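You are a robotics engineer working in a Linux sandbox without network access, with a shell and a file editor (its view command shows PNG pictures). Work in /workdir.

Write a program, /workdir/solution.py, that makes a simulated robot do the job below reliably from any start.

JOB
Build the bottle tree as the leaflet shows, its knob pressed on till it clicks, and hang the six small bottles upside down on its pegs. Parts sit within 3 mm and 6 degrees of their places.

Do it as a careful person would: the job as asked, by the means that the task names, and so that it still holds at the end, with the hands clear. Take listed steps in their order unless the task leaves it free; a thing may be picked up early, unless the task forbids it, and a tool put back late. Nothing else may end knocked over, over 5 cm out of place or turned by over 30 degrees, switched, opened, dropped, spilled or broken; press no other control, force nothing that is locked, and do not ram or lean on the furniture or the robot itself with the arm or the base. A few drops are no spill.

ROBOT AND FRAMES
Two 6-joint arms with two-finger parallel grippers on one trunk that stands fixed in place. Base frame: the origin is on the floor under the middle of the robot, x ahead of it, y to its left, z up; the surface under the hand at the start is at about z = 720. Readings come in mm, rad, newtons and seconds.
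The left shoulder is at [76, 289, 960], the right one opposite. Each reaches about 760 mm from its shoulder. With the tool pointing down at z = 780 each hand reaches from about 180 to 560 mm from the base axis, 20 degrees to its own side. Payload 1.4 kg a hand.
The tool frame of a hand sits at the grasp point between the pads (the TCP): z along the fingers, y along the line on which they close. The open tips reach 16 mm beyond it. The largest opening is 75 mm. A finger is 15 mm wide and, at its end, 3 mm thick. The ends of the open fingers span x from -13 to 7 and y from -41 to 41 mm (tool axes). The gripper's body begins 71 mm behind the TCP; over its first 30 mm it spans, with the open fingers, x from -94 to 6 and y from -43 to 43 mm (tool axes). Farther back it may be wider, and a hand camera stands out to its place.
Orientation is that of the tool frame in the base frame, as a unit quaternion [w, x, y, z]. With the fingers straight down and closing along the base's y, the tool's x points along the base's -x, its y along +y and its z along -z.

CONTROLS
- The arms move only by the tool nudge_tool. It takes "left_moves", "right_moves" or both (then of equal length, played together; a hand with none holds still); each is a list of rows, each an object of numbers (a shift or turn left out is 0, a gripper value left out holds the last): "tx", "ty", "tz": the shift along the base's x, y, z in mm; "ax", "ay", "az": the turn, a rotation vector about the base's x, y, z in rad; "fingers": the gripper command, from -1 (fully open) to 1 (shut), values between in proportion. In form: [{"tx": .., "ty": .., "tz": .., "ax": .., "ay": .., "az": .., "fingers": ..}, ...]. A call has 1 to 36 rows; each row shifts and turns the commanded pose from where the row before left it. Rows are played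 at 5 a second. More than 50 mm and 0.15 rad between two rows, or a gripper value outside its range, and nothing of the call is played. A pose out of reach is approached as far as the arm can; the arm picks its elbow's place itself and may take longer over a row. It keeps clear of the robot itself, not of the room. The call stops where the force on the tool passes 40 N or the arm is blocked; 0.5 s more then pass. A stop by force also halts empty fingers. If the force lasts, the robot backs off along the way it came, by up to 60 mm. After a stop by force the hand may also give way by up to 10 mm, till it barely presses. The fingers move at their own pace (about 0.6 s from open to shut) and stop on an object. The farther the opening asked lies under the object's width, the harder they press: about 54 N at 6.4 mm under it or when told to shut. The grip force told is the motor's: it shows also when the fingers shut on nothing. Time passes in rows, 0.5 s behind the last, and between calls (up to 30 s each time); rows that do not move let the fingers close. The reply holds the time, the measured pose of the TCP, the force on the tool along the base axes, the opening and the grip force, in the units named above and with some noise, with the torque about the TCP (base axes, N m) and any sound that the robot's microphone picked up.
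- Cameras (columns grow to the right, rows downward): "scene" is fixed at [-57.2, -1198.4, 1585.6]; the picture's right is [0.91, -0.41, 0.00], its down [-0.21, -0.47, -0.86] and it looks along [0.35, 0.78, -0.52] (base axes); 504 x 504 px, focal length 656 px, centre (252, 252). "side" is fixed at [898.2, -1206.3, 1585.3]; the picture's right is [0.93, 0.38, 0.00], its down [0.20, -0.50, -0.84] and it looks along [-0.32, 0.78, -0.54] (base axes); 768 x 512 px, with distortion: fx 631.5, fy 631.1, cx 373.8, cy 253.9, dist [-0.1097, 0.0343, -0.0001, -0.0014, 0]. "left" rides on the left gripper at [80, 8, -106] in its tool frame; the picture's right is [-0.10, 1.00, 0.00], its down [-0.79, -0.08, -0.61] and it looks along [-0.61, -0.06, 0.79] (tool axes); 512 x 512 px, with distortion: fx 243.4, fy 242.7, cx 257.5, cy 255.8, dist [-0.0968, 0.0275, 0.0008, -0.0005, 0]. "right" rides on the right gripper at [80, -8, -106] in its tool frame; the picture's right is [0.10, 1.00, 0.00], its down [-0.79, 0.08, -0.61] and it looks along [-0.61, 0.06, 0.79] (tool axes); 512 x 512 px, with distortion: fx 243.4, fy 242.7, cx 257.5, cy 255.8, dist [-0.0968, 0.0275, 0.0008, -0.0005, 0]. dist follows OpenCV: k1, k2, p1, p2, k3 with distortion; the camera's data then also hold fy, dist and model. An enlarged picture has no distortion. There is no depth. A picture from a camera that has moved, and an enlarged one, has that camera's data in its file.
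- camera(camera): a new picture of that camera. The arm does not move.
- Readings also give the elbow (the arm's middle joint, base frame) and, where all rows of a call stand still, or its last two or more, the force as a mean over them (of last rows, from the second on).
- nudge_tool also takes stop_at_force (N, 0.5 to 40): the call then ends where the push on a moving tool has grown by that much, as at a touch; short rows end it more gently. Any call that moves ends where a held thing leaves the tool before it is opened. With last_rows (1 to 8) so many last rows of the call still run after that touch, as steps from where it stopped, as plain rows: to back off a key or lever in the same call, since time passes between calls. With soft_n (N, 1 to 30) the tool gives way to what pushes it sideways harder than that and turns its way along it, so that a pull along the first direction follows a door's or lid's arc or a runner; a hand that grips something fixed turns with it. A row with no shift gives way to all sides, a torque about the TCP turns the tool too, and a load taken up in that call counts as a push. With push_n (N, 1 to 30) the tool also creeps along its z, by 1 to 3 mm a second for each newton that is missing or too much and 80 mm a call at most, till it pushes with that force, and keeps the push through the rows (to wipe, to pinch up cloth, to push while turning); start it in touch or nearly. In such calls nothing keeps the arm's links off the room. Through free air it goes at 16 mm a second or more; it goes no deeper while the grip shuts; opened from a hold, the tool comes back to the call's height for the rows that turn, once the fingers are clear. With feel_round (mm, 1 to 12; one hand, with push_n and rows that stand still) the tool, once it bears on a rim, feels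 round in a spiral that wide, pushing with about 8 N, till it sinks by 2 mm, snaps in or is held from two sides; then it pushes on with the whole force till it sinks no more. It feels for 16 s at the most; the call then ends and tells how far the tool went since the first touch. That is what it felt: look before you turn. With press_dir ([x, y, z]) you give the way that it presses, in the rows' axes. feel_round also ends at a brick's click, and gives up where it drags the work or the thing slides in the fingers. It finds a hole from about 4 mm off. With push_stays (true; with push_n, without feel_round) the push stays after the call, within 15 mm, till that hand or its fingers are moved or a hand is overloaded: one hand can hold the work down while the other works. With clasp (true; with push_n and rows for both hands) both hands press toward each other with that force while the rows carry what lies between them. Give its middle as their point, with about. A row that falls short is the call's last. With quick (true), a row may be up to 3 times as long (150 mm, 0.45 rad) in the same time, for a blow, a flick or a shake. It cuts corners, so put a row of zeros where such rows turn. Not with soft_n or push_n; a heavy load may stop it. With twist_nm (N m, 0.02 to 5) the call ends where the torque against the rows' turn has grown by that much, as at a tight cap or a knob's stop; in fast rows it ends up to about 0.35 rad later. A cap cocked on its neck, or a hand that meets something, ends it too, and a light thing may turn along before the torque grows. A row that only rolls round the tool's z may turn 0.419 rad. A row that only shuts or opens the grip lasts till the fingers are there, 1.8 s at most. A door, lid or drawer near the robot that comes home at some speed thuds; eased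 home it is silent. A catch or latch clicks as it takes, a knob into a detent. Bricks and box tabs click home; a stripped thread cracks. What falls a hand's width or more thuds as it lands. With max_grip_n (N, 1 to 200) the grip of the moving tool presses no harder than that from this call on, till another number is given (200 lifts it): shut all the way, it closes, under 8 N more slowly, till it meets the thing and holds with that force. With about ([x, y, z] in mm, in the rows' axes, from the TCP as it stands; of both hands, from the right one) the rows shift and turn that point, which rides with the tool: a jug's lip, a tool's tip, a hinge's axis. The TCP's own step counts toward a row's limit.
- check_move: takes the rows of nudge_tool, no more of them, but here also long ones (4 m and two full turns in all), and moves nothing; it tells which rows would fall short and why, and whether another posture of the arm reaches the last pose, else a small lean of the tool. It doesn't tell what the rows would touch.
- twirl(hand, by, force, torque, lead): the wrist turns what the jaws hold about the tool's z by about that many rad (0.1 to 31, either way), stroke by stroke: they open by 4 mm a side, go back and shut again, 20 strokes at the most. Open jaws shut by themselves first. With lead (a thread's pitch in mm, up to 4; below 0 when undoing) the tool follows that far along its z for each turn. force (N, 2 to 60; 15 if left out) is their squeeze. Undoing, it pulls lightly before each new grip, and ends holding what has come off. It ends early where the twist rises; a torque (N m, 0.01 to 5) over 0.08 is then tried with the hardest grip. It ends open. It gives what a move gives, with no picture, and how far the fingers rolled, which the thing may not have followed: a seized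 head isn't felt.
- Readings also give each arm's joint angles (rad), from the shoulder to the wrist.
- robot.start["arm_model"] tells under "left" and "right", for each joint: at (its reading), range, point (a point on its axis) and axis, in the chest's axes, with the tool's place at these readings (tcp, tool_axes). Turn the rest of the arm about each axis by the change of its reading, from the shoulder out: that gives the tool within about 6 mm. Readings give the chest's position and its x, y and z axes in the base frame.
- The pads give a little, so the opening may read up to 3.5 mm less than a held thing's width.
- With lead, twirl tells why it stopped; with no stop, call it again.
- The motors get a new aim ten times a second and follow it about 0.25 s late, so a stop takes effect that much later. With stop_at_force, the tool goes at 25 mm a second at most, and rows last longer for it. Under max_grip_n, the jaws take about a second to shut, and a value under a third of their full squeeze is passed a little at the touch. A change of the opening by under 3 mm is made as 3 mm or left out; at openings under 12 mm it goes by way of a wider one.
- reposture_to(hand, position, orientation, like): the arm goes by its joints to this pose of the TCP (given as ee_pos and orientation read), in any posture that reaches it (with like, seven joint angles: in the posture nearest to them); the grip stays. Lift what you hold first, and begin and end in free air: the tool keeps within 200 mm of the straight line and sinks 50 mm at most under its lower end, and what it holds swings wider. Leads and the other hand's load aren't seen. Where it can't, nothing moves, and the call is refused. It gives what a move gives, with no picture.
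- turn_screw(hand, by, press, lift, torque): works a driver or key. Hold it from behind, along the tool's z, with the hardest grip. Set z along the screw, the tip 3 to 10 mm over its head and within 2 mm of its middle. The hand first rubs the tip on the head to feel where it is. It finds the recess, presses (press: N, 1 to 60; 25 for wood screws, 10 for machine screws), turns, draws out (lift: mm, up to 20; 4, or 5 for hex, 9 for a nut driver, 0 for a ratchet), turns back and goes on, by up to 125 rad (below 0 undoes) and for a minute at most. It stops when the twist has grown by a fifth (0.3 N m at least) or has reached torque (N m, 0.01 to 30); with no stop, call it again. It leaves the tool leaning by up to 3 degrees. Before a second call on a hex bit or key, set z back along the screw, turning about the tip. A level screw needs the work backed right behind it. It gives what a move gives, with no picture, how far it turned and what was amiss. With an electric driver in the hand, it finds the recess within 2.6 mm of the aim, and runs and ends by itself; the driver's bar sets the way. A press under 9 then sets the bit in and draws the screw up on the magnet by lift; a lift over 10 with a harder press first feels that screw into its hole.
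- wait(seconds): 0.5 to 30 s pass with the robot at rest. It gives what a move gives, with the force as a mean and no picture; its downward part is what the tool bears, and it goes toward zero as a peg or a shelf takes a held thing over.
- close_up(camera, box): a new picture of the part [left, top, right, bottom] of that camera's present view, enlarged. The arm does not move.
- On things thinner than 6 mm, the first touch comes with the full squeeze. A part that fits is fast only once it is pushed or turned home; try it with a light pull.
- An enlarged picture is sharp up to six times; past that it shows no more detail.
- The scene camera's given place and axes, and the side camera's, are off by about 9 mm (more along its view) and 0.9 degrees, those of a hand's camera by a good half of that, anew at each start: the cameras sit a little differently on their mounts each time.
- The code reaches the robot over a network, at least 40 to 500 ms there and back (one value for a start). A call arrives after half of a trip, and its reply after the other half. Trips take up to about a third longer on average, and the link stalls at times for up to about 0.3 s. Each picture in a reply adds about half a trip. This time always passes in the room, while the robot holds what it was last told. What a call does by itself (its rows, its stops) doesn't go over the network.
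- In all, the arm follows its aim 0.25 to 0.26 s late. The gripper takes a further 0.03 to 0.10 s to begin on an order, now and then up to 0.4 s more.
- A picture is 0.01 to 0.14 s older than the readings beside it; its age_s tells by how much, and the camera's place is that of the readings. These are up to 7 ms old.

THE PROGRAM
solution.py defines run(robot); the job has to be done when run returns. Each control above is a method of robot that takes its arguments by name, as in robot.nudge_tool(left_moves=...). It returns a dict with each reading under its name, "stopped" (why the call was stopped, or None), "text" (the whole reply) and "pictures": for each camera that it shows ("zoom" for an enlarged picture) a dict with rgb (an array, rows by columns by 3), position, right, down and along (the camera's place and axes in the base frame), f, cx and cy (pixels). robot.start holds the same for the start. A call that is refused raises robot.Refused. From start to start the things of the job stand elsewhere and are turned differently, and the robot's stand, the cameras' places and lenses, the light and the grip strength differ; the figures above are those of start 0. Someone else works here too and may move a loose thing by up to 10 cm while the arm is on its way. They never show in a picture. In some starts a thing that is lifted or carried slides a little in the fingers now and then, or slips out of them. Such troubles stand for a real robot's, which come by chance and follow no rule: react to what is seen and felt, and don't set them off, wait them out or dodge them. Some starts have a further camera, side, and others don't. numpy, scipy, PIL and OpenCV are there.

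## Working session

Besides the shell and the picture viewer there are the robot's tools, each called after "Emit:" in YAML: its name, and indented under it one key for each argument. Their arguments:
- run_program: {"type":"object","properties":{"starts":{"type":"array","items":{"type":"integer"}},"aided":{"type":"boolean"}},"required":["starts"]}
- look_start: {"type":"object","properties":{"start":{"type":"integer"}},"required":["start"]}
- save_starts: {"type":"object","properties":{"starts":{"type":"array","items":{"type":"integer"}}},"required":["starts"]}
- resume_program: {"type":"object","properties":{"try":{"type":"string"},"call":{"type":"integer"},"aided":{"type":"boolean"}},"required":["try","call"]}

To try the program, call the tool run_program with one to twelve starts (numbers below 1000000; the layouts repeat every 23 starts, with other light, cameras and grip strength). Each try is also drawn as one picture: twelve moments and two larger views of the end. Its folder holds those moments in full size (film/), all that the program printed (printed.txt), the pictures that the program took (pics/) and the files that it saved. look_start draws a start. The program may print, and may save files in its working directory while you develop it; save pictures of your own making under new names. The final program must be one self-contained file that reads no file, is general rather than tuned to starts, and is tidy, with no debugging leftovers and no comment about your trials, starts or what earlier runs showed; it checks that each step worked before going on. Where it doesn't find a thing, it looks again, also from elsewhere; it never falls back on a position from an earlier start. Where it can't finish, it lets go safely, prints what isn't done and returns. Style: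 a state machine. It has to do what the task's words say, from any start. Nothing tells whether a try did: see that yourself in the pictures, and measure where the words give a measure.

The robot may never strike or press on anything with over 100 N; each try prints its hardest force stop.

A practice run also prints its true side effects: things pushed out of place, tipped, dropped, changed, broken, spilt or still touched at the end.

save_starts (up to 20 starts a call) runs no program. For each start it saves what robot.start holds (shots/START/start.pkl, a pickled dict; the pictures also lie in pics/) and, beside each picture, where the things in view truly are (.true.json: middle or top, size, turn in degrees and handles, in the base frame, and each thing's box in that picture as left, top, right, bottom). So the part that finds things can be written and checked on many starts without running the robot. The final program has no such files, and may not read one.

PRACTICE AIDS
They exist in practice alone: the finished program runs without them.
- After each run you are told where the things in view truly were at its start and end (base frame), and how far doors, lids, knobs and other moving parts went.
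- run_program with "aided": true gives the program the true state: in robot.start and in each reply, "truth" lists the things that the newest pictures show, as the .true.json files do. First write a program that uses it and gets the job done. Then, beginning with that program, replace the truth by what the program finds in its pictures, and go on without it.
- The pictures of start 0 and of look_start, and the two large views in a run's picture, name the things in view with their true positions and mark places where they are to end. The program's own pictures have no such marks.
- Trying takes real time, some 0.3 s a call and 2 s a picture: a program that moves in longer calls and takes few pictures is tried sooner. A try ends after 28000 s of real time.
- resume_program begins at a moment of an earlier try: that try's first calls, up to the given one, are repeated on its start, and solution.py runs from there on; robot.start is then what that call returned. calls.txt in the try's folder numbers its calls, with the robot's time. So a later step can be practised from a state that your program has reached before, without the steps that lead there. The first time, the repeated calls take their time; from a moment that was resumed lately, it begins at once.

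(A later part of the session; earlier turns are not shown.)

```bash
cd /workdir; sed -n '/== fetch @407/,/== recover @467/p' runs/017_start6/log.txt | grep -v '^  miss' | cut -c1-170
```

```text
== fetch @407 t514 cpu39 left peg4
  #408 t519 nudge r8 p[ 295.1 -327.1 1014. ] F[4.1 0.3 3.4] w75.1 g0.0
  #409 t522 nudge l12 p[424.1 355.1 862.4] F[ 5.8  0.3 -1.3] w38.9 g0.1
  #410 look left f243 foot0:q0.90e(5,1,-1) hold0:q1.00 peg4:q0.70s9
  #411 t525 nudge l8 p[474.9 366.2 810.9] F[-5.5 -2.3  1.7] w38.9 g0.0
  trim [ 0.3  0.1  0.3  0.  -0.5  0.1] -> [ 0.3  0.1  0.3  0.  -0.5  0.1]
  #413 t526 nudge l1 p[475.8 366.2 811.4] F[-4.7 -1.9  1.5] w13.8 g56.7
  #414 t529 nudge l7 p[472.8 365.5 866.4] F[-0.2  0.5 -4. ] w13.8 g56.7
== choose @414 t529 cpu40 
== approach @414 t529 cpu40 left peg4
  #415 t532 nudge l10 p[553.6 156.  986.3] F[-10.    2.6  -3.4] w13.8 g56.7
  #416 look left f243 foot0:q0.97s9e(5,1,-1) tier0:q0.94 bott0:q0.95 bott1:q0.85 knob0:q0.78 peg0:q0.96 peg4:q0.82d4e(11,-0,-0) peg5:q0.96
  #417 t534 nudge l6 p[549.1 145.5 972.2] F[9.7 0.3 1.7] w13.8 g56.1
  #418 look right f1368 foot0:q0.91e(5,1,-1) tier0:q0.86 knob0:q0.37 peg0:q0.95 peg1:q0.93 peg2:q0.97 peg3:q0.89 peg4:q0.28s9e(6,-1,-2)
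  #419 look scene f2745 foot0:q0.85e(5,1,-1) tier0:q0.54 peg3:q1.00
  #420 look side f3788 foot0:q0.96e(5,1,-0) tier0:q0.90s10 knob0:q0.91 peg0:q1.00 peg2:q0.97 peg3:q1.00 peg5:q0.87s9 peg4:q0.88s32d3e(3,-0,-2)
  #421 look left f596 foot0:q0.90e(5,1,-0) tier0:q0.95 knob0:q0.57 peg0:q1.00 peg4:q0.41e(3,-0,-1)
== enter @421 t534 cpu41 
  #422 t538 nudge l2 p[550.4 140.9 964.3] F[0.3 0.  1.8] w13.8 g57.2
  #423 t539 nudge l2 p[549.  138.9 965.6] F[ 0.2  0.7 -1. ] w13.8 g56.9
  #424 t540 nudge l2 p[549.3 139.5 965.5] F[-2.2  0.5 -1.8] w13.8 g56.5
  trim [-0.1  0.6  7.1  0.2  0.2  0.2] -> [ 0.9  0.1 -1.   0.8  1.2 -2.3]
  #425 look left f581 foot0:q0.93e(5,1,-0) tier0:q0.92 knob0:q0.61 peg0:q1.00 peg4:q0.69e(5,0,-2)
  #426 t542 nudge l2 p[550.6 141.  966.6] F[ 9.1 -1.6  1.5] w13.8 g57.6
  #427 t543 nudge l2 p[550.4 142.1 967.1] F[ 2.2 -0.7  0.7] w13.8 g57.0
  trim [ 0.8  1.  -1.4  0.9  1.2 -2.4] -> [ 0.9 -0.   0.6  0.3  1.4 -4.3]
  #428 look left f586 foot0:q0.91e(5,1,-0) tier0:q0.93 knob0:q0.76 peg0:q1.00 peg4:q0.46e(5,0,-2)
  #429 t545 nudge l6 p[545.7 135.3 958.9] F[ 8.4 -1.1  0.9] w13.8 g56.8
  #430 look left f558 foot0:q0.93e(5,1,-0) tier0:q0.94 knob0:q0.64 peg0:q1.00 peg4:q0.61e(5,-1,-3)
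== feed @430 t545 cpu42 
  #431 t548 nudge l4 p[543.1 134.1 955.9] F[1.3 0.2 4. ] w13.8 g57.3
== press @431 t548 cpu42 
  press F5.0 rows 20 twist 27
  #432 t554 nudge l26 p[544.  130.  952.9] F[-6.3  3.7  2.1] w13.8 g57.4
  #433 t555 nudge l2 p[544.4 130.8 954.1] F[ 0.4  0.4 -0.2] w13.8 g57.0
  #434 look left f556 foot0:q0.95e(4,0,-0) tier0:q0.89 knob0:q0.63 peg0:q1.00 peg4:q0.62e(4,-1,-2)
  press F5.0 rows 20 twist 27
  #435 t561 nudge l26 p[544.3 126.5 949.2] F[-7.4  3.7  1.5] w13.8 g57.5
  #436 t562 nudge l2 p[544.7 128.  950.1] F[-4.1 -0.1 -3.1] w13.8 g57.5
  #437 look left f549 foot0:q0.90e(4,1,-1) tier0:q0.88 knob0:q0.65 peg0:q1.00s9 peg4:q0.85s9e(4,-1,-3)
  press F5.0 rows 20 twist 27
  #438 t569 nudge l26 p[543.  123.2 945. ] F[-6.6  3.2  1.8] w13.8 g57.4
  #439 t570 nudge l2 p[543.5 124.1 945.9] F[0.7 0.7 1.2] w13.8 g57.1
  #440 look left f544 foot0:q0.96e(4,0,-0) tier0:q0.84 knob0:q0.59 peg0:q1.00 peg4:q0.89e(5,-2,-3)
  press F5.0 rows 20 twist 27
  #441 t576 nudge l26 p[542.3 120.1 941. ] F[-7.4  4.4  3.5] w13.8 g56.3
  #442 t578 nudge l2 p[542.5 120.9 941.8] F[0.7 0.1 1.4] w13.8 g56.8
  #443 look left f539 foot0:q0.95e(4,0,-0) tier0:q0.87 knob0:q0.66 peg0:q1.00 peg4:q0.88e(5,-2,-3)
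  press F5.0 rows 10 twist 27
  #444 t582 nudge l14 p[542.2 118.6 939.1] F[-6.3  4.3  3. ] w13.8 g57.2
  #445 t583 nudge l2 p[542.6 119.8 939.7] F[ 0.1  0.7 -0.4] w13.8 g56.7
  #446 look left f535 foot0:q0.94e(4,0,-0) tier0:q0.88 knob0:q0.71 peg0:q1.00 peg4:q0.87e(5,-2,-3)
== release @446 t583 cpu44 
  #447 t585 nudge l2 p[542.8 120.  939.8] F[-1.6  0.4 -0.7] w13.8 g56.8
  #448 t586 nudge l1 p[542.8 120.  939.8] F[-3.5 -0.1 -0.8] w38.9 g0.1
  #449 t588 nudge l7 p[506.7 151.4 994. ] F[ 6.6 -1.5  1.8] w38.9 g0.1
== check @449 t588 cpu44 
  #450 look left f243 foot0:q0.96e(5,1,-0) tier0:q0.90 bott0:q0.96 bott1:q0.93 bott2:q0.91 knob0:q0.92 peg3:q1.00 peg4:q0.90s9d3 peg5:q0.97
  #451 look right f1346 tier0:q0.90 knob0:q0.28 peg0:q0.94 peg2:q0.97 peg3:q1.00
  #452 look left f506 foot0:q0.96e(5,1,-0) tier0:q0.91 knob0:q0.96 peg0:q1.00 peg4:q0.87
== regrip @452 t588 cpu45 
  #453 t591 nudge l4 p[507.  152.4 993.4] F[-7.9  1.1 -3. ] w38.9 g0.1
  #454 look left f243 foot0:q0.97e(5,1,-0) hold0:q0.97 tier0:q0.92 bott0:q0.95 bott1:q0.91 bott2:q0.94 knob0:q0.93 peg3:q0.96 peg4:q0.94 peg5:q0.97
  #455 t594 nudge l7 p[543.  121.2 941.6] F[-7.9  1.9 -1.8] w38.9 g0.1
  #456 look left f439 foot0:q0.95e(5,1,-0) tier0:q0.95 peg4:q0.80
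  trim [-0.2  0.5  0.5 -0.1 -0.8 -0.4] -> [-0.2  0.5  0.5 -0.1 -0.8 -0.4]
  #457 t596 nudge l1 p[544.9 120.6 942.9] F[-9.1  2.9 -0.3] w13.5 g57.0
== press @457 t596 cpu46 
  press F5.0 rows 20 twist 27
  #458 t602 nudge l26 p[544.1 119.7 939.6] F[-7.7  3.7  3.5] w13.5 g56.8
  #459 t603 nudge l2 p[544.4 120.9 941. ] F[-0.3 -0.2  0.1] w13.5 g56.7
  #460 look left f529 foot0:q0.96d2e(4,-0,-1) tier0:q0.88d2 knob0:q0.66d2 peg0:q1.00d2 peg4:q0.85s10d3e(8,-1,-0)
  !! SETBACK the peg does not go home
== recover @460 t603 cpu46 
  #461 t605 nudge l7 p[553.3 154.8 976.3] F[-9.9  0.9 -4.8] w13.5 g57.0
== choose @461 t605 cpu46 
== approach @461 t605 cpu46 left peg4
  #462 t607 nudge l4 p[551.2 156.6 980. ] F[-1.2 -0.4 -5.7] w13.5 g57.0
  #463 look left f243 foot0:q0.68d6e(5,1,-1) tier0:q0.02d6 bott0:q0.45 bott1:q0.92 knob0:q0.02d6 peg0:q0.62d7 peg4:q0.79e(8,1,-1) peg5:q0.20s11d7
  confirm tier0 False
  !! SETBACK the upper tier is not where it was
== recover @467 t607 cpu47 
```

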